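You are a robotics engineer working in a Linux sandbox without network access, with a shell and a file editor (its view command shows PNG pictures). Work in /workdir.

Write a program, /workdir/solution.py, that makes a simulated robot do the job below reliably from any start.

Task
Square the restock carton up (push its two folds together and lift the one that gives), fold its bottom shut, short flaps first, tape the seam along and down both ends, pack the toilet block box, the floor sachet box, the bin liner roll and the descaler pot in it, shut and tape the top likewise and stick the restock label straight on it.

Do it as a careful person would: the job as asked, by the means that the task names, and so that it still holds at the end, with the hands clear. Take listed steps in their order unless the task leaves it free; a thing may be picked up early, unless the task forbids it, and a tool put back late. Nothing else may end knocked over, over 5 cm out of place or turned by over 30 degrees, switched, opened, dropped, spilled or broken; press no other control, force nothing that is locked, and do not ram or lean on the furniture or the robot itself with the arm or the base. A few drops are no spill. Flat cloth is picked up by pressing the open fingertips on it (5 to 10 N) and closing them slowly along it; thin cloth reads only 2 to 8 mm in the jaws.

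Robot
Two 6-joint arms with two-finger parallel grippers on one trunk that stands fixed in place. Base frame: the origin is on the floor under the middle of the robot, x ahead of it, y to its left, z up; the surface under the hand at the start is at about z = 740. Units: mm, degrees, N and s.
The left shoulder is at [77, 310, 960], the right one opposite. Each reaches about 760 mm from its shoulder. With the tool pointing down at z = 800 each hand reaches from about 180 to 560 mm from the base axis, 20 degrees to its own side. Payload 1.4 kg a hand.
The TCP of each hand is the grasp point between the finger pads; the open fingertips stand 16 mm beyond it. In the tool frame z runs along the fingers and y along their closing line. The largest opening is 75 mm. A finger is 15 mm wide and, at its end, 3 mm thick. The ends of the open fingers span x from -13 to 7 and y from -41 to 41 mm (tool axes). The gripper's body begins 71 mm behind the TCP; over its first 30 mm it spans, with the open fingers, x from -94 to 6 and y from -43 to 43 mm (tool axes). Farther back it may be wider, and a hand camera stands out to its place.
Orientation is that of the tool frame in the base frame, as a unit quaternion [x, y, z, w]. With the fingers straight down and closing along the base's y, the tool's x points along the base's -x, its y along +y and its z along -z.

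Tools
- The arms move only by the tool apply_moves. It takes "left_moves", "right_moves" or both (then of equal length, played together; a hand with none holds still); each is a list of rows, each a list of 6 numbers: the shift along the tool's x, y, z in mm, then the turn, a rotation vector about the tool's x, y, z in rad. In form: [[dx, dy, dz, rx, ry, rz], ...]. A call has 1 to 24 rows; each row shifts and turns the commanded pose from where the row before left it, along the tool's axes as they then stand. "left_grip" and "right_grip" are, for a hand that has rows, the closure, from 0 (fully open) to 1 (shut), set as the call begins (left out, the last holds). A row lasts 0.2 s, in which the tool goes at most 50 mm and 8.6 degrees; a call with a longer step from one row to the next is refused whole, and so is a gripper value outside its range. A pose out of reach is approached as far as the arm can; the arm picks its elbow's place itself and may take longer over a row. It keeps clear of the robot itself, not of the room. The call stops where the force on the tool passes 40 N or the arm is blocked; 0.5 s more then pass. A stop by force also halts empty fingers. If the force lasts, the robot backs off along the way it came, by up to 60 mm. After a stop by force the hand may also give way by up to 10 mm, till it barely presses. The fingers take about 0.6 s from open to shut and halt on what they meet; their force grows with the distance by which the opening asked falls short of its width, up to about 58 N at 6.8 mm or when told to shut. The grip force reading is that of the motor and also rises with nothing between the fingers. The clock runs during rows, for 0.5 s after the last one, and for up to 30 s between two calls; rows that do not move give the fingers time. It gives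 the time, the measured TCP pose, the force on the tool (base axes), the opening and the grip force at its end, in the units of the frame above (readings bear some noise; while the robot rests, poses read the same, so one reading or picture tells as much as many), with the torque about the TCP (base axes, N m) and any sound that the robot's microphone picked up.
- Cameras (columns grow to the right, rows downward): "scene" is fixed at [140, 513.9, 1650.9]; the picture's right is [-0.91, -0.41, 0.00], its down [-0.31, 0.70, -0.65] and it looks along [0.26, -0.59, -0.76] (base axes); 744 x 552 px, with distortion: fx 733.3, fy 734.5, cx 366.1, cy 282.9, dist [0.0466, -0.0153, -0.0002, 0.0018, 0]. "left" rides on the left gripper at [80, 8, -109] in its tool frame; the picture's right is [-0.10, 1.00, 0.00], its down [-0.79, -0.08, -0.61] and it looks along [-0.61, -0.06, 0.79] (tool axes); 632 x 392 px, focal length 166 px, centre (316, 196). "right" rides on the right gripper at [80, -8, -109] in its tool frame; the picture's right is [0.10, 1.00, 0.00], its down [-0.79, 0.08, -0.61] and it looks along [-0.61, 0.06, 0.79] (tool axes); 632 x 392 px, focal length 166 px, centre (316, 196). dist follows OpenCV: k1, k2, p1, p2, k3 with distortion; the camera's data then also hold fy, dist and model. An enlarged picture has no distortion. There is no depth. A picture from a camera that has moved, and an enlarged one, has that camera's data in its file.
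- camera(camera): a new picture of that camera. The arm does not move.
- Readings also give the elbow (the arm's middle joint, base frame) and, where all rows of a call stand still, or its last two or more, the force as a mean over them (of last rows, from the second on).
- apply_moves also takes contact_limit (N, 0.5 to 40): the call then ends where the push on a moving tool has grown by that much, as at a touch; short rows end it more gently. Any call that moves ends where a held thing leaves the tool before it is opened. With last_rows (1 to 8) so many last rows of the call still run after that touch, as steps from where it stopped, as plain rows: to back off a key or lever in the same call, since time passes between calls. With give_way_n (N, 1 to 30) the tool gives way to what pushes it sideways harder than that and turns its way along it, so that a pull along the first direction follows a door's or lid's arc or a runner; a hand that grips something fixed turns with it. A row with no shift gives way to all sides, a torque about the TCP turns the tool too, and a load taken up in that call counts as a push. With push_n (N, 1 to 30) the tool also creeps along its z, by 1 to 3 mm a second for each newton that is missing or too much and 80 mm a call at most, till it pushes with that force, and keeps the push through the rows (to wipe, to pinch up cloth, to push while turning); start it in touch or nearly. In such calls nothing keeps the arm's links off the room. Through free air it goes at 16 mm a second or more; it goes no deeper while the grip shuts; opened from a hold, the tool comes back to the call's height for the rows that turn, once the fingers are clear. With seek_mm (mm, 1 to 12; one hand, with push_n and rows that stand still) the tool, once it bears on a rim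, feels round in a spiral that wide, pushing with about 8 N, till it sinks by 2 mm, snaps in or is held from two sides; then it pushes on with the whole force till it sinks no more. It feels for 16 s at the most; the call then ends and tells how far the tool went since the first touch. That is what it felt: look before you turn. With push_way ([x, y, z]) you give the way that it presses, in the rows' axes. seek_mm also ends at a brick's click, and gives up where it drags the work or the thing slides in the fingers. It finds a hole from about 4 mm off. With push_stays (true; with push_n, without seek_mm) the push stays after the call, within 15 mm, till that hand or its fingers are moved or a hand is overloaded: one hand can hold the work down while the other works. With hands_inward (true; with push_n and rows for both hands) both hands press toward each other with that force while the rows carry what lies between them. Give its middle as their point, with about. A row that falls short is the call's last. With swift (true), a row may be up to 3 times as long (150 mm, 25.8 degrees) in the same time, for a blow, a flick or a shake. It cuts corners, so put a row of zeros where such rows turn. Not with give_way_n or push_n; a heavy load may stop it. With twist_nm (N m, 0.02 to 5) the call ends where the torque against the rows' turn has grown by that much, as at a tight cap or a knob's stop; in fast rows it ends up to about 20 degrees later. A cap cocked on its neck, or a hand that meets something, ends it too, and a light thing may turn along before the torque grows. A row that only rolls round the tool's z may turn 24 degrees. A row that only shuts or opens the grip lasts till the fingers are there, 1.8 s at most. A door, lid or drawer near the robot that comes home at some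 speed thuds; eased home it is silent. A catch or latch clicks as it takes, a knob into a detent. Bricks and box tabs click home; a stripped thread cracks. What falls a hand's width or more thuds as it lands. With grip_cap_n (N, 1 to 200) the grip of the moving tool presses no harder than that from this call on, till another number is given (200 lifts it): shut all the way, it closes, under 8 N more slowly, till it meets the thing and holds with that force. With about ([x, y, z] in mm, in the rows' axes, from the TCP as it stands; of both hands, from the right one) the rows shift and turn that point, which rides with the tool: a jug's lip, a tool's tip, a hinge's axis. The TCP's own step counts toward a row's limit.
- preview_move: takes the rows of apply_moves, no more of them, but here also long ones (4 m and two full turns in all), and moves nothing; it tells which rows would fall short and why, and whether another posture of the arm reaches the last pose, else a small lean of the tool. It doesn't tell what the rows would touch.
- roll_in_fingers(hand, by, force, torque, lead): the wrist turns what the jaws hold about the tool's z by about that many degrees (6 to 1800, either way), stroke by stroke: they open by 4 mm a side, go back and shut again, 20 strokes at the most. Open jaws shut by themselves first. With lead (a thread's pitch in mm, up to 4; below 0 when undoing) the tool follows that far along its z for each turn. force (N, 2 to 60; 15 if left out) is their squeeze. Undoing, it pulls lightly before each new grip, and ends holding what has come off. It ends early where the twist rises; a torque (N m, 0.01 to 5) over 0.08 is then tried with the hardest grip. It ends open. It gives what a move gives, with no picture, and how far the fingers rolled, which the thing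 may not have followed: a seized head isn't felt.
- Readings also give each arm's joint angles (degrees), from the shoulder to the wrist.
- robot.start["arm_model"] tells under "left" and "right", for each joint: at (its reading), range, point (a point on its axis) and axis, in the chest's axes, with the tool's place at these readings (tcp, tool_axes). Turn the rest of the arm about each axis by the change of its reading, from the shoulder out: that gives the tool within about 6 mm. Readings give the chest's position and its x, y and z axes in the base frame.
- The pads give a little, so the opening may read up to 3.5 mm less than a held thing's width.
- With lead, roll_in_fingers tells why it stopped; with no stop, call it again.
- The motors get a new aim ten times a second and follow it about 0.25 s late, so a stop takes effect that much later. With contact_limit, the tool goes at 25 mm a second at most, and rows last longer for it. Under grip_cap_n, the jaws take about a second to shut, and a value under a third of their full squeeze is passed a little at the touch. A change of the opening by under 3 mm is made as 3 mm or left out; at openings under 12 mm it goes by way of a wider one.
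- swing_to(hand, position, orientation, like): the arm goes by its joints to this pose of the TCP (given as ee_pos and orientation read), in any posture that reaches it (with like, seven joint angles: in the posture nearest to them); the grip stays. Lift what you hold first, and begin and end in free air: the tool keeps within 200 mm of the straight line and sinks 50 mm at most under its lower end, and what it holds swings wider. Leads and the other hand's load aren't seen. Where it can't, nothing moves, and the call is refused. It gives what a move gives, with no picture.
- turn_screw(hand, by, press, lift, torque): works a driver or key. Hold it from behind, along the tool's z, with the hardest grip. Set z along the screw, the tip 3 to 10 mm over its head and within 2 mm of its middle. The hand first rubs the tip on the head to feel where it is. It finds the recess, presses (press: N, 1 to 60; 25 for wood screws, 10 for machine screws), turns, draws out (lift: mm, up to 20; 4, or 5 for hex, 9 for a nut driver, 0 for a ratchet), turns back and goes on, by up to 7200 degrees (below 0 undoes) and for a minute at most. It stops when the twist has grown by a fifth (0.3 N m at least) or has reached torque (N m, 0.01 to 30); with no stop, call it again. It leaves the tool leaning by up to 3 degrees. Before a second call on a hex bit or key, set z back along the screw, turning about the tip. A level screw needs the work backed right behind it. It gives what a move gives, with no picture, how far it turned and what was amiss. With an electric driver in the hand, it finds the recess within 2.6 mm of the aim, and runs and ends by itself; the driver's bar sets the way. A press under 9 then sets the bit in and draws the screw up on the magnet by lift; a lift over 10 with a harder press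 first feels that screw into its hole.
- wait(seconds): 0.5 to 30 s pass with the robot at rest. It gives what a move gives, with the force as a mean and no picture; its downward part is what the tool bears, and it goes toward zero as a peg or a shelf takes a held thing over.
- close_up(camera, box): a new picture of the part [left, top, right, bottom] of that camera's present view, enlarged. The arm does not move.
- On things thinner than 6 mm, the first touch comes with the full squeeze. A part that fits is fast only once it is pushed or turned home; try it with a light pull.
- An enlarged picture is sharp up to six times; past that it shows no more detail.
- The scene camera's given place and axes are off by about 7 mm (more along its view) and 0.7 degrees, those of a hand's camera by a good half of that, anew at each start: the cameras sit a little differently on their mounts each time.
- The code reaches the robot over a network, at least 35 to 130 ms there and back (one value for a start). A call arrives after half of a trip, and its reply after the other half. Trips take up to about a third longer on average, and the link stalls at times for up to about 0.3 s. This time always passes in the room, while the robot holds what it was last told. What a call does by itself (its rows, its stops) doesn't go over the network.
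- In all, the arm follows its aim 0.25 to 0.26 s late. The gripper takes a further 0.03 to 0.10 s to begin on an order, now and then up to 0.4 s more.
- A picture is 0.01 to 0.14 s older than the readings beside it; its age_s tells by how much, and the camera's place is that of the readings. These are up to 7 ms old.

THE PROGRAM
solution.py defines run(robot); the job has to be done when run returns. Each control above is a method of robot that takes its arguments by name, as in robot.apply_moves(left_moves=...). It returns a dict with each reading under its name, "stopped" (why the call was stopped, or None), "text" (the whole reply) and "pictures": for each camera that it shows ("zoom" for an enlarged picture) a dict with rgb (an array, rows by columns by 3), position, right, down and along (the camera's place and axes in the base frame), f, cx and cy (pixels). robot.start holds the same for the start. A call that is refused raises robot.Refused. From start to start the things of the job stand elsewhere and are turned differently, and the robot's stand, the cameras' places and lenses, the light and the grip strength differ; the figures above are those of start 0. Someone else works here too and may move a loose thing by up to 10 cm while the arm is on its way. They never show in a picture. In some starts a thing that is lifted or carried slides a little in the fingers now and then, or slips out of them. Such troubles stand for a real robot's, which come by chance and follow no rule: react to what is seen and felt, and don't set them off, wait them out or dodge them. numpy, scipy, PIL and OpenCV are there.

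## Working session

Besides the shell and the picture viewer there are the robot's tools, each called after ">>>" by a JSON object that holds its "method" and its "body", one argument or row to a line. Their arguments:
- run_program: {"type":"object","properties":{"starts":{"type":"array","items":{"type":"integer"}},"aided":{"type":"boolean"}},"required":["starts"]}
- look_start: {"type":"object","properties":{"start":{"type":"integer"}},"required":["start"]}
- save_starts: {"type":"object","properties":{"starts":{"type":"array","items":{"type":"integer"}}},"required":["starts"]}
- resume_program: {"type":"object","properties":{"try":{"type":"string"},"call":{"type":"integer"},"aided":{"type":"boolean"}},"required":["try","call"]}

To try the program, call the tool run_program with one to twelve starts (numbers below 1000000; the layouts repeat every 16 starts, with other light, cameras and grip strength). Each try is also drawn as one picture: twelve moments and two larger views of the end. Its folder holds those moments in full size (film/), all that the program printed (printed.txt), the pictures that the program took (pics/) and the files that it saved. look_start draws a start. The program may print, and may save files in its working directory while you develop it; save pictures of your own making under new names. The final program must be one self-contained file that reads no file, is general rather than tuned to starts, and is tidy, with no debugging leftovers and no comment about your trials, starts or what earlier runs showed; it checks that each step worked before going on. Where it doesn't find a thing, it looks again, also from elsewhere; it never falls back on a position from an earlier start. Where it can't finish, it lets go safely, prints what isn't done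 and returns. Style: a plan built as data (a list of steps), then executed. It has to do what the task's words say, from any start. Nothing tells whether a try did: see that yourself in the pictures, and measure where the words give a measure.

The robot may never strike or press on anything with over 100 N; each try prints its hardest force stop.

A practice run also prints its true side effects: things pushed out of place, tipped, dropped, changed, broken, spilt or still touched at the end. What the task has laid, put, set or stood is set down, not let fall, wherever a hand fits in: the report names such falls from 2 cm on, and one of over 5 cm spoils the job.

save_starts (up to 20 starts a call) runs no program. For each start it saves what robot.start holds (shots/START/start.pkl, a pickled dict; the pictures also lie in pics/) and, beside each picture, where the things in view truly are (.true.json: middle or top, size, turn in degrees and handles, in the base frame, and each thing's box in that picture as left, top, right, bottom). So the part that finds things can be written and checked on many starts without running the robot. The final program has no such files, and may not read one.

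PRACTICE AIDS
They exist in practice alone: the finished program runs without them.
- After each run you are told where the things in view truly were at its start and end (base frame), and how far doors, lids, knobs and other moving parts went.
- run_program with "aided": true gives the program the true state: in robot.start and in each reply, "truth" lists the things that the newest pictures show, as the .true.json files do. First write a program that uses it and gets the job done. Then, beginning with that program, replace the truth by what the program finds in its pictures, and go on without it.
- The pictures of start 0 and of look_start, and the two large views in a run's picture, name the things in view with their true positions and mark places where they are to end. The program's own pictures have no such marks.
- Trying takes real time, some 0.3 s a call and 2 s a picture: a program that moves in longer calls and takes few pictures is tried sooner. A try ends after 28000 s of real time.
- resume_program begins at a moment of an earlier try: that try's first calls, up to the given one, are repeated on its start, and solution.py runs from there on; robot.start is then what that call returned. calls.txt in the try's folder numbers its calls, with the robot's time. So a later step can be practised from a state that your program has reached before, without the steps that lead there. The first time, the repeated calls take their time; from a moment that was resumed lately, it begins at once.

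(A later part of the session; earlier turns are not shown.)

```bash
cd /workdir && ls && cat core.py
```

```text
__pycache__
align.py
ba.py
carton.py
carve.py
chk.py
core.py
d1.py
d2.py
d3.py
d4.py
d5.py
d6.py
d7.py
dev.py
devjob.py
dry.py
dry0.py
fit1.py
fit2.py
geo.py
job.py
kin.py
last.sh
lay.py
ov.py
pba.py
pics
runs
sfm.py
shots
solution.py
start0
v
vis.py
import cv2
import numpy as np
from scipy import ndimage, optimize, sparse, spatial
from scipy.spatial.transform import Rotation

UP = np.array([0.0, 0.0, 1.0])
NONE = np.zeros(3)
TABLE = 740.0


class Failed(Exception):
    """A step did not work."""


# ---------------------------------------------------------------- geometry

def unit(v):
    v = np.asarray(v, float)
    return v / np.linalg.norm(v, axis=-1, keepdims=True)


def cos(deg):
    return np.cos(np.radians(deg))


def sin(deg):
    return np.sin(np.radians(deg))


def wrap(deg, period=360):
    return (deg + period / 2) % period - period / 2


def level(heading):
    """Horizontal unit vector(s) with this heading."""
    return np.stack([cos(heading), sin(heading), 0.0 * np.asarray(heading)], -1)


def heading(v):
    return np.degrees(np.arctan2(v[..., 1], v[..., 0]))


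def spin(axis, deg):
    """Rotation matrices about an axis."""
    vectors = unit(axis) * np.radians(deg)[..., None]
    return Rotation.from_rotvec(vectors.reshape(-1, 3)).as_matrix().reshape(vectors.shape + (3,))


def axes(z, x):
    """Rotation whose z is given and whose x is as near as can be to the one given."""
    z, x = np.broadcast_arrays(unit(z), x)
    y = unit(np.cross(z, x))
    return np.stack([np.cross(y, z), y, z], -1)


def leaning(head, tilt, roll):
    """Fingers down, then leaning by `tilt` toward the heading `head`, rolled about their own line."""
    return spin(UP, head) @ spin([0, -1, 0], tilt) @ np.diag([-1.0, 1, -1]) @ spin(UP, roll)


def grid(*values):
    return [v.ravel() for v in np.meshgrid(*values, indexing='ij')]


def pose(point, R=np.eye(3), at=NONE):
    """Pose(s) with orientation R that put the local point `at` on `point`."""
    origin = point - (R @ np.asarray(at, float)[..., None])[..., 0]
    T = np.zeros(origin.shape[:-1] + (4, 4))
    T[..., :3, :3], T[..., :3, 3], T[..., 3, 3] = R, origin, 1
    return T


def place(T, points):
    return np.asarray(points, float) @ np.swapaxes(T[..., :3, :3], -1, -2) + (
        T[..., :3, 3] if np.ndim(points) == 1 else T[..., None, :3, 3])


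def shifted(T, by):
    return pose(T[..., :3, 3] + by, T[..., :3, :3])


def step(A, B):
    """Shift and rotation vector that lead from pose A to pose B, in A's axes."""
    D = np.linalg.inv(A) @ B
    return np.r_[D[:3, 3], Rotation.from_matrix(D[:3, :3]).as_rotvec()]


def between(A, B, t):
    s = step(A, B) * t
    return A @ pose(s[:3], Rotation.from_rotvec(s[3:]).as_matrix())


def pieces(A, B, mm, deg):
    """How many steps of this length and angle it takes from A to B."""
    s = step(A, B)
    return int(np.ceil(max(np.linalg.norm(s[:3]) / mm, np.degrees(np.linalg.norm(s[3:])) / deg, 1)))


def block(T, size, centre=NONE):
    """An obstacle: a box of this size about a point of the frame T."""
    return place(T, centre), T[:3, :3], np.asarray(size) / 2


def clearance(centres, radii, obstacles):
    """Smallest gap between spheres and obstacles, which are blocks or (centres, radii) of spheres."""
    c = centres.astype(np.float32)
    gap = np.full(c.shape[:-1], 999, np.float32)
    for obstacle in obstacles:
        parts = [np.asarray(part, np.float32) for part in obstacle]
        if len(parts) == 3:
            d = np.abs((c - parts[0]) @ parts[1]) - parts[2]
            out = np.maximum(d, 0)
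            deep = np.maximum(np.maximum(d[..., 0], d[..., 1]), d[..., 2])
            gap = np.minimum(gap, np.sqrt(np.einsum('...i,...i', out, out)) + np.minimum(deep, 0))
        else:
            d = (c * c).sum(-1)[..., None] - 2 * c @ parts[0].T + (parts[0] ** 2).sum(-1)
            gap = np.minimum(gap, (np.sqrt(np.maximum(d, 0)) - parts[1]).min(-1))
    return (gap - radii).min(-1)


# ---------------------------------------------------------------- arms

LOW = np.array([-148, -88, 2, -88, 2, -118.0])
HIGH = np.array([173, 118, 175, 88, 178, 118.0])
UPPER, FORE, FORE_BEND, WRIST, HAND, HAND_ASIDE = 264.0, 252.3, 13.76, 73.8, 166.4, 44.2
FRICTION = np.array([0.26, 0.72, 0.5, 0.45, 0.45, 0.35])        # degrees by which a joint trails
STIFFNESS = np.array([80, 80, 80, 11.5, 11.5, 11.0])            # N m per radian
SWEEP = np.array([8, 8, 6, 4, 3, 2.5])                          # mm that a degree sweeps
TIP = np.array([-1.0, 0.0, 13.0])
FINGER = [(-4, 12, 3), (2, 12, 3), (-14, 0, 4), (2, 0, 4), (-23, -10, 5), (2, -10, 5), (-31, -20, 6.5),
          (-14, -20, 6.5), (1, -20, 6.5), (-42, -30, 8.5), (0, -30, 8.5), (-54, -40, 11), (-28, -40, 11),
          (-1, -40, 11), (-80, -60, 16), (-44, -60, 16), (-6, -60, 16)]
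TRUNK = block(pose([0, 0, 895]), (250, 800, 40))
NOTHING = np.zeros((0, 4))


def stances(apart=12):
    """Orientations of a hand, evenly spread from pointing down to a little above level."""
    head, tilt = np.transpose([(head, tilt) for tilt in range(0, 100, apart)
                               for head in np.linspace(0, 360, int(360 / apart * sin(tilt)) + 1, endpoint=False)])
    return (leaning(head, tilt, 0.0)[:, None] @ spin(UP, np.arange(0, 360, apart))).reshape(-1, 3, 3)


STANCES = stances()
TURNS, NEIGHBOURS = spatial.cKDTree(STANCES.reshape(-1, 9)).query(STANCES.reshape(-1, 9), 20)
TURNS = 8 * TURNS ** 2


class Arm:
    """Shape, kinematics and state of one arm. Poses are true ones: the readings, corrected."""

    def __init__(self, name):
        self.name, self.side = name, 1 if name == 'left' else -1
        self.offset, self.base = np.zeros(6), np.zeros(3)
        self.held, self.weight = NOTHING, (0.0, NONE)
        self.point, self.push, self.lead = TIP, NONE, np.zeros(6)
        self.read = self.sent = self.aim = self.width = self.force = None

    def links(self, q, true=True):
        """Shoulder, elbow, wrist joints and tool pose for these joint angles."""
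        out, across = level(-self.side * q[..., 0]), level(90 - self.side * q[..., 0])

        def along(deg):
            return sin(deg)[..., None] * out + cos(deg)[..., None] * UP

        pitch, yaw, roll = q[..., 1:4].sum(-1), self.side * (q[..., 4:5] - 90), -self.side * q[..., 5:6]
        shoulder = np.array([60, 300 * self.side, 960]) + self.base * true + 20 * out
        elbow = shoulder + UPPER * along(q[..., 1])
        knuckle = elbow + FORE * along(q[..., 1] + q[..., 2] - FORE_BEND)
        wrist = knuckle + WRIST * along(pitch)
        z, n = along(pitch) * cos(yaw) + across * sin(yaw), along(pitch - 90)
        x = -n * cos(roll) - np.cross(z, n) * sin(roll)
        return shoulder, elbow, knuckle, wrist, pose(wrist + HAND * z + HAND_ASIDE * x, axes(z, x))

    def tool(self, q, true=True):
        return self.links(q, true)[-1]

    def joints(self, T, true=True):
        """Joint angles for tool poses, and how far inside their ranges they are."""
        x, z = T[..., :3, 0], T[..., :3, 2]
        w = T[..., :3, 3] - HAND * z - HAND_ASIDE * x - [60, 300 * self.side, 960] - self.base * true
        turn = heading(w)
        pitch = np.degrees(np.arctan2((z * level(turn)).sum(-1), z[..., 2]))
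        pitch = wrap(pitch - 110) + 110
        yaw = np.degrees(np.arcsin(np.clip((z * level(turn + 90)).sum(-1), -1, 1)))
        r = np.hypot(w[..., 0], w[..., 1]) - 20 - WRIST * sin(pitch)
        h = w[..., 2] - WRIST * cos(pitch)
        span = np.hypot(r, h)
        bend = np.degrees(np.arccos(np.clip((span ** 2 - UPPER ** 2 - FORE ** 2) / (2 * UPPER * FORE), -1, 1)))
        lift = np.degrees(np.arctan2(r, h) - np.arctan2(FORE * sin(bend), UPPER + FORE * cos(bend)))
        m = cos(pitch)[..., None] * level(turn) - sin(pitch)[..., None] * UP
        roll = np.degrees(np.arctan2((np.cross(m, x) * z).sum(-1), (m * x).sum(-1)))
        q = np.stack([-self.side * turn, lift, bend + FORE_BEND, pitch - lift - bend - FORE_BEND,
                      90 + self.side * yaw, -self.side * roll], -1)
        room = np.minimum(q - LOW - self.offset.clip(0), HIGH + self.offset.clip(None, 0) - q).min(-1)
        return q, np.minimum(room, (UPPER + FORE - span) / 1.5)

    @property
    def q(self):
        return self.read + self.offset

    @property
    def now(self):
        return self.tool(self.q)

    @property
    def tip(self):
        return place(self.now, TIP)

    def flex(self, q, force, at):
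        """Degrees by which the joints give when the tool's point `at` exerts this force."""
        points = place(self.tool(q + np.r_[np.zeros((1, 6)), np.eye(6) * 0.01]), at)
        return np.degrees((points[1:] - points[0]) @ force / np.radians(10) / STIFFNESS)

    def hand(self, width=None, bare=0):
        """Spheres (x, y, z, r) that fill the gripper and its load, less `bare` mm of the fingertips."""
        half = (self.width if width is None else width) / 2
        balls = [(x, s * min(half + r * (0.5 if z > 5 else 0.9), 50), z, r)
                 for x, z, r in FINGER for s in (1, -1) if z <= 15 - bare]
        balls += [(x, y, -82, 22) for x in (-76, -44, -12) for y in (-22, 22)]
        balls += [(-44, 0, -112, 31), (-44, 0, -140, 31), (87, 8 * self.side, -123, 21)]
        balls += [(x, 8 * self.side, -127, 9) for x in (10, 35, 58)]
        return np.r_[balls, self.held]

    def spheres(self, q, hand):
        shoulder, elbow, knuckle, wrist, T = self.links(q)
        out = level(-self.side * q[..., 0])
        over_elbow, over_wrist = (sin(pitch) * UP - cos(pitch) * out
                                  for pitch in (q[..., 1:3].sum(-1)[..., None], q[..., 1:4].sum(-1)[..., None]))
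        bend, motor = elbow + 60 * over_elbow, wrist + 70 * over_wrist
        limbs = [shoulder + (elbow - shoulder) * t for t in (0.4, 0.7, 1)]
        limbs += [bend + (knuckle - bend) * t for t in (0.1, 0.3, 0.5, 0.75, 1)]
        limbs += [(knuckle + motor) / 2, motor, wrist]
        centres = np.concatenate([np.stack(limbs, -2), place(T, hand[:, :3])], -2)
        return centres, np.r_[45, 45, 50, 48, 42, 40, 38, 42, 40, 40, 38, hand[:, 3]]

    def body(self, T=None, width=None):
        """The arm as an obstacle, where it is or with its tool at T."""
        centres, radii = self.spheres(self.q if T is None else self.joints(T)[0], self.hand(width))
        return centres, radii + np.where(radii > 35, 30, np.minimum(radii, 15))

    def rate(self, tracks, obstacles, hand):
        """Score candidate tracks (N, K, 4, 4) by joint room and by clearance; 0 is just feasible.

        `obstacles` holds one list for each of the K moments."""
        q, room = self.joints(tracks)
        jump = np.abs(np.diff(q, axis=1)).max((1, 2), initial=0)
        room = np.minimum(room.min(1), 70 - jump)
        gap = np.full(len(tracks), 25.0)
        for k in np.argsort(np.abs(np.linspace(-1, 1, tracks.shape[1])))[::-1]:
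            alive = (room > 0) & (gap > -10)
            if alive.any():
                gap[alive] = np.minimum(gap[alive], clearance(*self.spheres(q[alive, k], hand), obstacles[k]))
        return np.minimum(room / 15, np.where(room > 0, gap / 12, -1))

    def stroke(self, points, obstacles, hand, liking=0):
        """Poses that lead the fingertip through the points, turning the hand as little as room allows."""
        tracks = pose(np.asarray(points)[:, None], STANCES, TIP)
        scores = np.array([self.rate(T[:, None], [near], hand) for T, near in zip(tracks, obstacles)])
        costs = np.where(scores > 0, 1 / scores.clip(0.02, 1.5) ** 2, 1e4 - scores) - liking
        total, back = costs[0], []
        for cost in costs[1:]:
            ways = total[NEIGHBOURS] + TURNS
            back.append(NEIGHBOURS[np.arange(len(ways)), ways.argmin(1)])
            total = ways.min(1) + cost
        picks = [total.argmin()]
        for before in back[::-1]:
            picks.insert(0, before[picks[0]])
        moments = np.arange(len(picks))
        return tracks[moments, picks], scores[moments, picks].min()

    def route(self, goal, obstacles, hand, want=25):
        """Tool poses along a free way through joint space, found on a random road map."""
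        ends = np.array([self.joints(self.aim)[0], self.joints(goal)[0]])
        tight = clearance(*self.spheres(ends, hand), obstacles) - 3
        random = np.random.default_rng(0)

        def free(q):
            away = np.linalg.norm((q[:, None] - ends) * SWEEP, axis=-1)
            return clearance(*self.spheres(q, hand), obstacles) >= (tight + away / 12).min(1).clip(None, want)

        def line(a, b, mm):
            return np.linspace(a, b, int(np.linalg.norm((b - a) * SWEEP) / mm) + 2)

        for count in (0, 200, 600):
            about = ends[0] + random.uniform(-0.5, 1.5, (count, 1)).clip(0, 1) * (ends[1] - ends[0])
            nodes = about + random.normal(size=(count, 6)) * random.uniform(15, 170, (count, 1)) / SWEEP
            nodes = nodes.clip(LOW + [8, 8, 35, 10, 14, 10], HIGH - [8, 8, 8, 10, 14, 10])
            nodes = np.r_[ends, nodes[free(nodes) & (np.abs(self.joints(self.tool(nodes))[0] - nodes) < 1).all(1)]]
            cost = np.linalg.norm((nodes[:, None] - nodes) * SWEEP, axis=-1) + 40
            good = set()
            for _ in range(400):
                before = sparse.csgraph.dijkstra(cost, indices=1, return_predecessors=True)[1]
                if before[0] < 0:
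                    break
                chain = [0]
                while chain[-1] != 1:
                    chain.append(before[chain[-1]])
                for edge in zip(chain, chain[1:]):
                    if edge not in good and not free(line(*nodes[list(edge)], 14)).all():
                        cost[edge] = cost[edge[::-1]] = 0
                        break
                    good.add(edge)
                else:
                    way = [line(nodes[a], nodes[b], 30)[1:] for a, b in zip(chain, chain[1:])]
                    return list(self.tool(np.concatenate(way)))
        raise Failed(f'no free way for the {self.name} arm')


class Rig:
    """Moves the soft arms along true poses, leading the joints by their friction and their load."""

    def __init__(self, robot):
        self.robot = robot
        self.left, self.right = self.arms = Arm('left'), Arm('right')
        self.take(robot.start)
        for arm in self.arms:
            self.rest(arm)

    def take(self, reply):
        for arm in self.arms:
            if arm.name + '_ee_pos' in reply:
                R = Rotation.from_quat(reply[arm.name + '_orientation']).as_matrix()
                arm.read = arm.joints(pose(reply[arm.name + '_ee_pos'], R), true=False)[0]
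                arm.width = reply[arm.name + '_gripper_width']
                arm.force = np.array(reply[arm.name + '_contact_force'])
        return reply

    def other(self, arm):
        return self.right if arm is self.left else self.left

    @staticmethod
    def rest(arm):
        arm.aim, arm.sent, arm.lead, arm.push = arm.now, arm.tool(arm.read, true=False), np.zeros(6), NONE

    def move(self, tracks, push=None, width=None, mm=32, deg=6, **options):
        """Lead the arms together through their poses, ramping to the given pushes (N).

        Returns False if the robot stopped on the way."""
        push, width = push or {}, width or {}
        tracks = {arm: np.r_[[arm.aim], np.reshape(track, (-1, 4, 4))] for arm, track in tracks.items()}
        legs = len(next(iter(tracks.values()))) - 1
        pushes = {arm: np.r_[[arm.push], push[arm]] if np.ndim(push.get(arm)) == 2
                  else np.linspace(arm.push, push.get(arm, arm.push), legs + 1) for arm in tracks}
        counts = [max(max(pieces(*tracks[arm][k:k + 2], mm, deg), int(np.ptp(pushes[arm][k:k + 2], axis=0).max() / 2))
                      for arm in tracks) for k in range(legs)]
        plans = {arm: self.commands(arm, tracks[arm], pushes[arm], counts) for arm in tracks}
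        rows = [{arm: plan[0] for arm, plan in plans.items()}]
        for k in range(1, sum(counts) + 1):
            n = max(pieces(plan[k - 1][0], plan[k][0], 48, 8.3) for plan in plans.values())
            rows += [{arm: (between(plan[k - 1][0], plan[k][0], (i + 1) / n), *plan[k][1:])
                      for arm, plan in plans.items()} for i in range(n)]
        for first in range(0, len(rows) - 1, 24):
            part, call = rows[first:first + 25], dict(options)
            for arm in tracks:
                call[arm.name + '_moves'] = [step(a[arm][0], b[arm][0]).tolist() for a, b in zip(part, part[1:])]
                if arm in width:
                    call[arm.name + '_grip'] = 1 - width[arm] / 75
                arm.sent, arm.aim, arm.lead, arm.push = part[-1][arm]
            reply = self.take(self.robot.apply_moves(**call))
            if reply['stopped'] or 'out of reach' in reply['text']:
                for arm in tracks:
                    self.rest(arm)
                return False
        return True

    @staticmethod
    def commands(arm, track, pushes, counts):
        """(pose to send, true aim, friction lead, push) for each row of a track."""
        aims = [between(track[k], track[k + 1], (i + 1) / n) for k, n in enumerate(counts) for i in range(n)]
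        forces = np.concatenate([np.linspace(pushes[k], pushes[k + 1], n + 1)[1:] for k, n in enumerate(counts)])
        qs, room = arm.joints(np.array([arm.aim] + aims))
        if room[1:].min() < min(room[0], 0) - 4:
            raise Failed(f'a pose is out of reach of the {arm.name} arm')
        plan = [(arm.sent, arm.aim, arm.lead, arm.push)]
        for aim, q, moved, force in zip(aims, qs[1:], np.diff(qs, axis=0), forces):
            lead = np.clip(plan[-1][2] + 2 * moved, -FRICTION, FRICTION)
            give = arm.flex(q, force, arm.point) + arm.flex(q, UP * arm.weight[0], arm.weight[1])
            order = np.clip(q - arm.offset + lead + give, LOW + 0.3, HIGH - 0.3)
            plan.append((arm.tool(order, true=False), aim, lead, force))
        return plan

    def go(self, arm, track, push=None, width=None, **options):
        return self.move({arm: track}, None if push is None else {arm: np.asarray(push, float)},
                         None if width is None else {arm: width}, **options)

    def travel(self, arm, goal, obstacles, width=None):
        """Go to a pose through free air."""
        hand = np.r_[arm.hand(), arm.hand(width)] if width is not None else arm.hand()
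        way = arm.route(goal, [*obstacles, TRUNK, self.other(arm).body()], hand)
        if not self.go(arm, way, push=NONE, width=width, mm=40, deg=7):
            raise Failed(f'the {arm.name} arm met something on its way')
```

```bash
cd /workdir && cat carton.py job.py devjob.py solution.py last.sh
```

```text
from core import *
# ---------------------------------------------------------------- the carton
LONG, WIDE, FLAP, BOARD = 240.0, 170.0, 85.0, 4.0
RIM = (46.5, 46.5, 51.0, 51.0)      # creases of the flaps, from the middle of the walls


def carton(T, upper=(0, 0, 0, 0), lower=(0, 0, 0, 0)):
    """The squared carton as blocks. T lies in its middle, x along the seam, z toward the `upper` flaps,
    whose angles (0 straight, 90 shut) are given in the order +x, -x, +y, -y."""
    blocks = []
    for k, out in enumerate(level(np.array([0, 180, 90, -90]))):
        middle, length = (out * LONG / 2, WIDE) if k < 2 else (out * WIDE / 2, LONG)
        blocks.append(block(T @ pose(middle, axes(UP, out)), (BOARD, length + BOARD, 2 * RIM[k])))
        for way, angle in ((UP, upper[k]), (-UP, lower[k])):
            along = cos(angle) * way - sin(angle) * out
            frame = pose(middle + way * RIM[k], axes(along, cos(angle) * out + sin(angle) * way))
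            blocks.append(block(T @ frame, (BOARD, length - 6, FLAP), UP * FLAP / 2))
    return blocks
FLOOR = block(pose([500, 0, TABLE - 500]), (3000, 3000, 1000))
def easel(x,y=-270,yaw=0):
    return block(pose([x,y,TABLE],spin(UP,yaw)@spin([0,1,0],25)),(100,430,300),[50,0,150])
GUN = np.array([(0, 0, c, 12) for c in (-17, 0, 17)] + [(-12, 22, c, 7) for c in (-20, 20)]
               + [(a, b, c, 14) for a, b in ((-25, 8), (-50, 14)) for c in (-15, 15)]
               + [(-105 + 25 * cos(t), 59 + 25 * sin(t), 0, 33) for t in range(0, 360, 60)]
               + [(a, 33.5, 0, 18) for a in (-175, -200, -225, -255, -280)], float)
HANDLE = np.array([-235, 33.5, 0])
def grasp(a, tau, flip):
    return pose([a, HANDLE[1], 0], axes([sin(tau), 0, -cos(tau)], [-flip, 0, 0]))
def gun_pose(box, x, z, gam):
    gam = np.asarray(gam, float)
    R = spin([0, 1, 0], gam) @ np.array([[1, 0, 0], [0, 0, 1.], [0, -1, 0]])
    return box @ pose(np.stack([x, 0 * gam, z], -1), R)
from carton import *



class Job(Rig):
    def room(self):
        return [FLOOR, *self.things]

    def shape(self, T=None, upper=None):
        return carton(self.box if T is None else T, self.upper if upper is None else upper, self.lower)

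    def best(self, arm, tracks, obstacles, hand, what, bonus=0):
        score = arm.rate(tracks, [[TRUNK, *self.room(), *more] for more in obstacles], hand)
        k = np.argmax(np.where(score > 0, score + bonus, score))
        self.note(what, arm.name, len(tracks), 'score', score[k], 'z', tracks[k, 0, :3, 2].round(2), 'x', tracks[k, 0, :3, 0].round(2))
        if score[k] <= 0:
            raise Failed(f'the {arm.name} hand cannot reach to {what}')
        return tracks[k]

    def stroke(self, arm, points, obstacles, hand, what, liking=0):
        track, score = arm.stroke(points, [[TRUNK, *self.room(), *more] for more in obstacles], hand, liking)
        self.note(what, arm.name, 'score', score, *[f'{n} {track[k, :3, i].round(2)}' for k in (0, -1) for n, i in (('z', 2), ('x', 0))])
        if score <= 0:
            raise Failed(f'the {arm.name} hand cannot reach to {what}')
        return track

    def turn_over(self, goal, height, upper, lower):
        """Clamp the carton between the hands by its end walls, give it a quarter turn and set it down."""
        left, right, start = self.left, self.right, self.box
        seam = start[:3, 0]
        swing = wrap(goal[2] - heading(seam))
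        part = np.r_[0, 0, np.linspace(0, 1, 7), 1]
        lift = max(start[2, 3], height) + 40
        heights = np.r_[start[2, 3], start[2, 3] + 20, np.full(7, lift), height]
        spots = start[:2, 3] + part[:, None] * (goal[:2] - start[:2, 3])
        turns = spin(UP, swing * part) @ spin(seam, 90 * part)
        boxes = pose(np.c_[spots, heights], turns @ start[:3, :3])
        shapes = [self.shape(T) for T in boxes]
        inward = -boxes[:, :3, 0]
        twist, first, last = grid(np.arange(0, 360, 15), np.arange(-40, 51, 10), np.arange(-40, 51, 10))
        across = (turns @ (spin(seam, twist) @ UP)[:, None, :, None])[..., 0]
        lean = (first[:, None] + (last - first)[:, None] * part)[..., None]
        R = axes(cos(lean) * inward - sin(lean) * across, across)
        drive = self.best(left, pose(place(boxes, [LONG / 2 + 5, 0, 0]), R, TIP), shapes, left.hand(75, 30), 'turn the carton')
        pivot = self.best(right, pose(place(boxes, [-LONG / 2 - 5, 0, 0]), STANCES[:, None], TIP), shapes,
                          right.hand(0, 30), 'turn the carton', STANCES[:, :, 2] @ seam)
        self.travel(left, shifted(drive[0], 25 * seam), self.room() + shapes[0], 75)
        self.travel(right, shifted(pivot[0], -25 * seam), self.room() + shapes[0], 0)
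        self.move({left: drive[0], right: pivot[0]}, mm=8)
        self.move({left: drive[0], right: pivot[0]}, {left: -7 * seam, right: 7 * seam})
        self.watch('clamped')
        end = -inward[-1]
        self.move({left: drive[1:-1], right: pivot[1:-1]}, {left: -7 * end, right: 7 * end}, mm=15, deg=4)
        self.watch('turned')
        self.move({left: shifted(drive[-1], -2 * UP), right: shifted(pivot[-1], -2 * UP)}, mm=10)
        self.move({left: left.aim, right: right.aim}, {left: NONE, right: NONE})
        self.move({left: shifted(left.aim, 30 * end), right: shifted(right.aim, -30 * end)}, mm=10)
        self.box = boxes[-1]
        self.watch('set down')

    def stand_up(self, goal, height):
        """Tip the carton, which lies open toward the robot, upright by its upper long flap."""
        arm, start = self.right, self.box
        edge = np.array([0, WIDE / 2 + 2, TABLE - height])
        here, there = pose(place(start, edge), start[:3, :3]), pose([*goal[:2], height], spin(UP, goal[2]))
        there = pose(place(there, edge), there[:3, :3] @ spin([1, 0, 0], -90))
        tip = 45
        angles = np.r_[0, 0, 15, 30, tip, tip, tip, tip, 60, 70, 80, 90]
        pivots = np.array([here] * 5 + [shifted(here, 22 * UP), shifted(there, 22 * UP)] + [there] * 5)
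        boxes = pivots @ pose(NONE, spin([1, 0, 0], angles), edge)
        skew, flip = grid(np.arange(-45, 46, 15), [1, -1])
        loose = spin([-1, 0, 0], angles - angles.clip(tip, 70))
        jaws = loose @ (spin([0, 1, 0], skew) @ axes(-UP, flip[:, None] * [1, 0, 0]))[:, None]
        tracks = boxes @ pose([0, -WIDE / 2, RIM[3] + 62], jaws)
        tracks[:, 0] = tracks[:, 0] @ pose(-50 * UP)
        shapes = [carton(T, lower=self.lower) for T in boxes]
        track = self.best(arm, tracks, [s[:-2] for s in shapes], arm.hand(50), 'stand the carton up', -np.abs(skew) / 200)
        self.travel(arm, track[0], self.room() + self.shape(), 60)
        self.go(arm, track[1], mm=12)
        self.go(arm, track[2:5], mm=10)
        self.watch('tipped')
        self.go(arm, arm.aim, width=0)
        self.watch('pinched')
        self.go(arm, track[5:8], mm=15, deg=4)
        self.watch('carried')
        self.go(arm, track[8:10], mm=10, deg=3)
        self.go(arm, arm.aim, width=50)
        self.watch('loose')
        self.go(arm, [*track[10:], shifted(track[-1], 50 * UP)], mm=10)
        self.box = boxes[-1]
        self.watch('free')

    def flap_point(self, k, angle, radius, along=0):
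        """Where a fingertip lies on the outside of an upper flap, and the flap's outward normal."""
        out = level([0, 180, 90, -90][k])
        angle, radius = np.asarray(angle)[..., None], np.asarray(radius)[..., None]
        crease = out * (LONG, WIDE)[k // 2] / 2 + UP * RIM[k] + [along, 0, 0]
        normal = cos(angle) * out + sin(angle) * UP
        point = crease + radius * (cos(angle) * UP - sin(angle) * out) + 5 * normal
        return place(self.box, point), normal @ self.box[:3, :3].T

    def fold_short(self, most):
        angles = np.r_[-15, np.linspace(0, most, 10)]
        radii = np.interp(angles, [0, 90], [70, 64])
        shapes = [self.shape(upper=(max(a, 0) + 10, max(a, 0) + 10, *self.upper[2:])) for a in angles]
        tracks, pushes = {}, {}
        for k, arm in enumerate(self.arms):
            beyond = block(self.box, (1000, 2000, 2000), [-arm.side * 480, 0, 0])
            points, normals = self.flap_point(k, angles, radii)
            tracks[arm] = self.stroke(arm, points, [[beyond, *s] for s in shapes], arm.hand(0, 30), 'fold a short flap')
            pushes[arm] = -normals * np.interp(angles, [0, 15, 60, 100], [0, 3.5, 7, 5])[:, None]
        for arm in self.arms:
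            self.travel(arm, tracks[arm][0], self.room() + self.shape(), 0)
        self.move({arm: track[1:] for arm, track in tracks.items()}, {arm: f[1:] for arm, f in pushes.items()}, mm=8)
        self.watch('short in')
        self.move({arm: shifted(arm.aim, 75 * UP + 10 * arm.side * self.box[:3, 0]) for arm in self.arms}, {arm: NONE for arm in self.arms}, mm=15)
        self.upper = (68, 68, 0, 0)
        self.watch('free')

    def flap_frame(self, k, angle):
        """Frame on the crease of an upper flap: z up the flap, x out of its outer face."""
        out = level([0, 180, 90, -90][k])
        hinge = pose(out * (LONG, WIDE)[k // 2] / 2 + UP * RIM[k], axes(UP, out))
        return self.box @ hinge @ pose(NONE, spin([0, -1, 0], angle))

    def pinch_track(self, k, angles, others):
        """Poses in which the left hand holds the end of a long flap at these angles; first and last stand back."""
        side = 1 if k == 2 else -1
        skew, flip = grid(np.arange(40, 91, 10), [1, -1])
        jaws = spin([side, 0, 0], skew) @ axes(-UP, flip[:, None] * [0, 1, 0])
        tracks = self.flap_frame(k, np.array(angles)) @ pose([0, -100 * side, 64], jaws)[:, None]
        tracks[:, [0, -1]] = tracks[:, [0, -1]] @ pose(-60 * UP)
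        shape = self.shape(upper=(90, 90, *self.upper[2:]))
        del shape[3 * k + 1]
        return self.best(self.left, tracks, [shape + more for more in others], self.left.hand(24, 20), 'bend a long flap')

    def fold_near(self):
        """Hold both short flaps down with the right hand while the left bends the near flap over them."""
        left, right, box = self.left, self.right, self.box
        head, = grid(np.arange(-20, 21, 5))
        bar = pose(place(box, [56, -15, RIM[0] + 2]), leaning(heading(box[:3, 0]) + head, 39, 180), TIP)
        bar = self.best(right, shifted(bar[:, None], np.outer([50, 0], UP)), [self.shape(upper=(115, 115, 0, -60))] * 2,
                        right.hand(0, 20), 'hold the short flaps', -np.abs(head) / 20)
        track = self.pinch_track(2, [0, 0, 20, 38, 55, 55], [[right.body(bar[1], 0)]] * 4 + [[]] * 2)
        self.travel(left, track[0], self.room() + self.shape(), 50)
        self.travel(right, bar[0], self.room() + self.shape(), 0)
        self.go(left, track[1], mm=15)
        self.go(left, track[1], width=0)
        self.go(left, track[1], push=-7 * UP)
        self.go(right, bar[1], push=-3 * UP, mm=8)
        self.go(left, track[2:4], push=-6 * UP, mm=6, deg=3)
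        self.go(right, shifted(bar[1] @ pose(-20 * UP), 80 * UP), push=NONE, mm=12)
        self.go(left, track[4], push=-5 * UP, mm=6, deg=3)
        self.watch('out')
        self.upper = (88, 88, 55, 0)
        angles = np.r_[30, 45, 57, 70, 80, 90]
        points, normals = self.flap_point(2, angles, 64, -70)
        forces = -normals * np.array([0, 0, 3, 5, 6, 9])[:, None]
        shapes = [self.shape(upper=(90, 90, max(a, 55) + 8, 0)) + [left.body()] for a in angles]
        near = self.stroke(right, points, shapes, right.hand(0, 20), 'fold a long flap')
        self.travel(right, near[0], self.room() + self.shape(), 0)
        self.go(right, near[1:3], push=forces[1:3], mm=8)
        self.go(left, left.aim, push=NONE, width=30)
        self.go(left, track[5], mm=12)
        self.go(right, near[3:], push=forces[3:], mm=8)
        self.upper = (90, 90, 90, 0)
        self.watch('near shut')

    def fold_far(self):
        left, right = self.left, self.right
        track = self.pinch_track(3, [0, 0, 25, 50, 70, 50, 36, 36], [[right.body()]] * 8)
        self.travel(left, track[0], self.room() + self.shape(), 50)
        self.go(left, track[1], mm=15)
        self.go(left, track[1], width=0)
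        self.go(left, track[2:5], push=np.outer([-5, -5, -5], UP), mm=6, deg=3)
        self.watch('bent')
        self.go(left, track[5:7], push=NONE, mm=8, deg=4)
        self.go(left, left.aim, width=30)
        self.go(left, track[7], mm=12)
        self.upper = (90, 90, 90, 36)
        self.watch('free')

    def hold_flaps(self):
        """Shut the far flap with the open left hand, which then bears on both sides of the seam."""
        left, right, box = self.left, self.right, self.box
        angles = np.r_[10, 30, 45, 60, 75, 90]
        points, normals = self.flap_point(3, angles, 64, 85)
        tilt, flip = grid(np.arange(0, 61, 10), [0, 180])
        R = leaning(heading(box[:3, 0]) + 180, tilt, flip)
        tracks = pose(points + 22 * box[:3, 1] - 2 * normals, R[:, None], TIP)
        shapes = [self.shape(upper=(90, 90, 90, 90)) + [right.body()] for a in angles]
        track = self.best(left, tracks, shapes, left.hand(44, 25), 'hold the flaps')
        forces = -normals * np.array([0, 0, 2.5, 5, 6.5, 10])[:, None]
        self.travel(left, track[0], self.room() + self.shape(), 44)
        self.go(left, track[1:], push=forces[1:], mm=8)
        self.watch('far shut')
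        self.move({left: left.aim, right: right.aim}, {left: -15 * UP, right: NONE})
        self.go(right, shifted(right.aim, 40 * UP), mm=12)
        self.upper = (90, 90, 90, 90)
        self.watch('held')

    def take_gun(self, gun, a=-195, tau=12):
        right = self.right
        self.grip = grasp(a, tau, -1)
        turn = np.arange(12, 40, 3)
        tracks = gun @ pose([a, HANDLE[1], 0], spin(UP, turn), [a, HANDLE[1], 0]) @ self.grip
        tracks = np.stack([tracks @ pose(-60 * UP), tracks], 1)
        track = self.best(right, tracks, [self.shape()] * 2, right.hand(60, 30), 'take the tape gun', -turn / 14)
        body = place(gun, GUN[:, :3]), GUN[:, 3]
        self.travel(right, track[0], self.room() + self.shape() + [body], 70)
        self.go(right, track[1], mm=15)
        self.go(right, track[1], width=0)
        inside = np.linalg.inv(self.grip)
        right.held = np.c_[place(inside, GUN[:, :3]), GUN[:, 3]]
        right.weight, right.point = (4.2, place(inside, [-130, 45, 0])), place(inside, NONE)
        self.go(right, shifted(track[1], 60 * UP), mm=15)
import sys,pickle,builtins,traceback,os
from job import *
np.set_printoptions(precision=1,suppress=True,linewidth=200)
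def log(*a):
    with open('log.txt','a') as f: builtins.print(*[round(float(v),2) if isinstance(v,(float,np.floating)) else v for v in a],file=f)
OFF0={'left':np.array([-.65,.2,.6,1.85,-2.05,-4.75]),'right':np.array([.1,.05,-.45,-4.85,.35,-1.6])}
BASE0={'left':np.array([10.3,-1,3.2]),'right':np.array([-20.5,1.9,1.])}
PIV={'left top':(120,0,46.5),'right top':(-120,0,46.5),'back top':(0,85,51),'front top':(0,-85,51),'left bottom':(120,0,-46.5),'right bottom':(-120,0,-46.5),'back bottom':(0,85,-51),'front bottom':(0,-85,-51)}
def kabsch(A,B):
    A,B=np.array(A,float),np.array(B,float); R=Rotation.align_vectors(B-B.mean(0),A-A.mean(0))[0].as_matrix(); return pose(B.mean(0),R,A.mean(0))
class Dev(Job):
    n=0; t=0; truth={}; last=None
    def __getstate__(s): return {k:v for k,v in s.__dict__.items() if k not in('robot','last')}
    def note(s,*a): log('  ',*a)
    def take(s,r):
        super().take(r); s.last=r; s.t=r.get('time_s',s.t)
        if r.get('pictures'): s.truth={}
        s.truth={**s.truth,**{t['name']:t for t in r.get('truth',[])}}
        if hasattr(s,'started'): s.n+=1
        extra=[l for l in r.get('text','').split('\n') if l and not l.startswith(('time_s','chest','left_','right_','left joints','right joints','stops so far','Camera','camera','The picture','zoom'))]
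        if extra and not r.get('pictures'): log('  >>',s.n,s.t,str(extra)[:300])
        return r
    def mark(s,tag=''):
        os.makedirs('st',exist_ok=True); pickle.dump(s,open(f'st/{s.n}.pkl','wb'))
        if tag: log('== mark',s.n,tag)
    def zoom_at(s,c,X,size):
        from vis import proj
        if c=='scene': p=s.scene; Wd,Hd=744,552
        else:
            a=getattr(s,c); k=a.side; T=a.now; R=T[:3,:3]; Wd,Hd=632,392
            p=dict(position=T[:3,3]+R@[80,8*k,-109],right=R@[-.098*k,.995,0],down=R@[-.79,-.078*k,-.608],along=R@[-.605,-.06*k,.794],f=166,cx=316,cy=196)
        u,v=proj(p,np.array(X,float)); z=(np.array(X)-p['position'])@p['along']
        if not np.isfinite(u): u,v,z=316,196,1
        w=min(p['f']*size/z,Wd); hh=w*Hd/Wd
        u=np.clip(u,w/2,Wd-w/2); v=np.clip(v,hh/2,Hd-hh/2)
        return s.take(s.robot.close_up(camera=c,box=[int(b) for b in (u-w/2,v-hh/2,u+w/2,v+hh/2)]))
    def true_box(s):
        A,B=[],[]
        for k,p in PIV.items():
            t=s.truth.get(f'restock carton {k} flap')
            if t: A.append(p); B.append(t['pivot'])
        return kabsch(A,B) if len(A)>=3 else None
    def upright(s):
        T=s.true_box()
        if T is not None:
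            x=T[:3,0]*np.sign(T[:3,0]@s.box[:3,0]); s.box=pose(T[:3,3],axes(UP,x))
    def watch(s,tag,size=650,at=None,cam='scene'):
        s.zoom_at(cam,s.box[:3,3]+[0,0,40] if at is None else at,size)
        log(f'{tag} #{s.n} t{s.t:.0f}',*[f'| {a.name[0]} {a.tip.round()} err {(a.tip-place(a.aim,TIP)).round()} F{a.force.round()} w{a.width:.0f}' for a in s.arms])
        T=s.true_box(); ang={n[15:].replace(' flap','').replace(' wall','W').replace(' bottom','B').replace(' top','T').replace('ront','').replace('ack','').replace('eft','').replace('ight',''):round(t['now']) for n,t in s.truth.items() if n.startswith('restock carton') and 'now' in t}
        log('     ',*(() if T is None else (T[:3,3].round(),'hd',round(heading(T[:3,0])),'z',(T[:3,2]*100).round())),' '.join(f'{k}{v}' for k,v in sorted(ang.items())),[k for k in s.truth if 'tape' in k and 'gun' not in k] or '')
        s.mark()
def load(robot,run,call):
    s=pickle.load(open(f'/workdir/runs/{run}/st/{call}.pkl','rb')); s.robot=robot; s.n=call
    Rig.take(s,robot.start); return s
def fresh(robot):
    s=Dev(robot); s.started=True
    for a in s.arms: a.offset,a.base=OFF0[a.name],BASE0[a.name]; s.rest(a)
    s.scene={k:np.array(v) if isinstance(v,list) else v for k,v in robot.start['pictures']['scene'].items() if k!='rgb'}
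    return s
def guard(f):
    def run(robot):
        try: f(robot)
        except Exception: log(traceback.format_exc()[-900:])
    return run
def true_gun(j):
    t=j.truth.get('red tape gun')
    return t and (t['centre'],t['yaw'],t['tilt'],t['handles'],t['size'])
class Tape:
    def __init__(s,j): s.j=j; s.u=j.box[:3,0]
    def P(s,x,z,g,y=0): return shifted(gun_pose(s.j.box,np.array(x,float),53+np.array(z,float),g),y*s.j.box[:3,1])@s.j.grip
    def L(s,tag):
        j=s.j; R=j.right; G=np.linalg.inv(j.box)@R.now@np.linalg.inv(j.grip); A=np.linalg.inv(j.box)@R.aim@np.linalg.inv(j.grip)
        log(tag,f'#{j.n} roller',G[:3,3]-[0,0,53],'err',G[:3,3]-A[:3,3],'gam',round(np.degrees(np.arctan2(-G[2,0],G[0,0]))),'tilt',(G[:3,2][[0,2]]*57.3),'F',R.force@j.box[:3,:3],'w',R.width,'L',place(np.linalg.inv(j.box),j.left.tip)); j.mark()
    def go(s,x,z,g,fu,fz,hold=15,y=0,**k):
        j=s.j; j.move({j.right:s.P(x,z,g,y),j.left:j.left.aim},{j.right:fu*s.u+fz*UP,j.left:-hold*UP-.8*fu*s.u},**{'mm':6,**k}); s.L(f'{x},{z}')
    def inspect(s,away=True):
        j=s.j; R=j.right; u=s.u
        if away:
            j.move({R:R.now,j.left:j.left.aim},{R:NONE,j.left:-15*UP}); s.L('slack')
            j.go(R,shifted(R.now,40*UP),mm=10); s.L('lift')
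            j.go(R,s.P(-260,80,90),mm=20); s.L('back')
        h,t,r=grid(np.arange(60,141,20),np.arange(50,100,10),np.arange(-90,91,30)); Rs=leaning(h,t,r)
        look=Rs@[-.605,.06,.794]; c=place(j.box,[-120,0,30])
        T=pose(c-260*look,Rs,[80,-8,-109])
        T=j.best(R,T[:,None],[j.shape()+[j.left.body()]],R.hand(),'look',-4*np.abs(look@unit(u-.5*UP)-1))[0]
        j.travel(R,T,j.room()+j.shape()); j.watch('wall',400,c,cam='right')
import sys; sys.path.insert(0,'/workdir')
from devjob import *
@guard
def run(robot):
    j=load(robot,'038_start0',140); t=Tape(j)
    t.go(-131,-62,85,0,0); t.go(-130,-62,85,4,0)
    for z in (-45,-30,-12): t.go(-130,z,85,4,.7)
    t.go(-130,-4,85,1.5,.7); t.go(-128,5,86,1,.5); t.go(-120,10,88,.7,0); t.go(-112,10,90,.5,-.5); t.go(-112,10,90,0,-7,12)
    for x in (-95,-80,-60,-40,-20,0): t.go(x,10,95,.5,-7,12)
    j.watch('end',400)
    j.move({j.right:j.right.now,j.left:j.left.aim},{j.right:NONE,j.left:-15*UP}); t.L('slack')
    j.go(j.right,shifted(j.right.now,30*UP),mm=10); t.L('lift')
    j.watch('lift',300,place(j.right.now,j.right.point),cam='left')
    j.watch('top',400)
#!/bin/bash
# show log of the newest run and montage its zooms
d=$(ls -d /workdir/runs/* | tail -1); echo $d; cat $d/log.txt 2>/dev/null | cut -c1-${W:-260}; tail -5 $d/printed.txt
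cd /workdir; python3 - "$d" "$@" <<'P'
import sys,glob
from vis import *
fs=sorted(glob.glob(sys.argv[1]+'/pics/*zoom.png'))
a=sys.argv[2:]
cols=int(a[0]) if a else 4; sc=float(a[1]) if len(a)>1 else .6
if len(a)>2: fs=fs[-int(a[2]):]
if fs:
    ims=[]
    for f in fs:
        i=np.array(Image.open(f).convert('RGB')); cv2.putText(i,f.split('/')[-1][:3],(5,30),0,1,(0,255,255),2); ims.append(i)
    mont(ims,cols,'v/a.png',sc)
P
```

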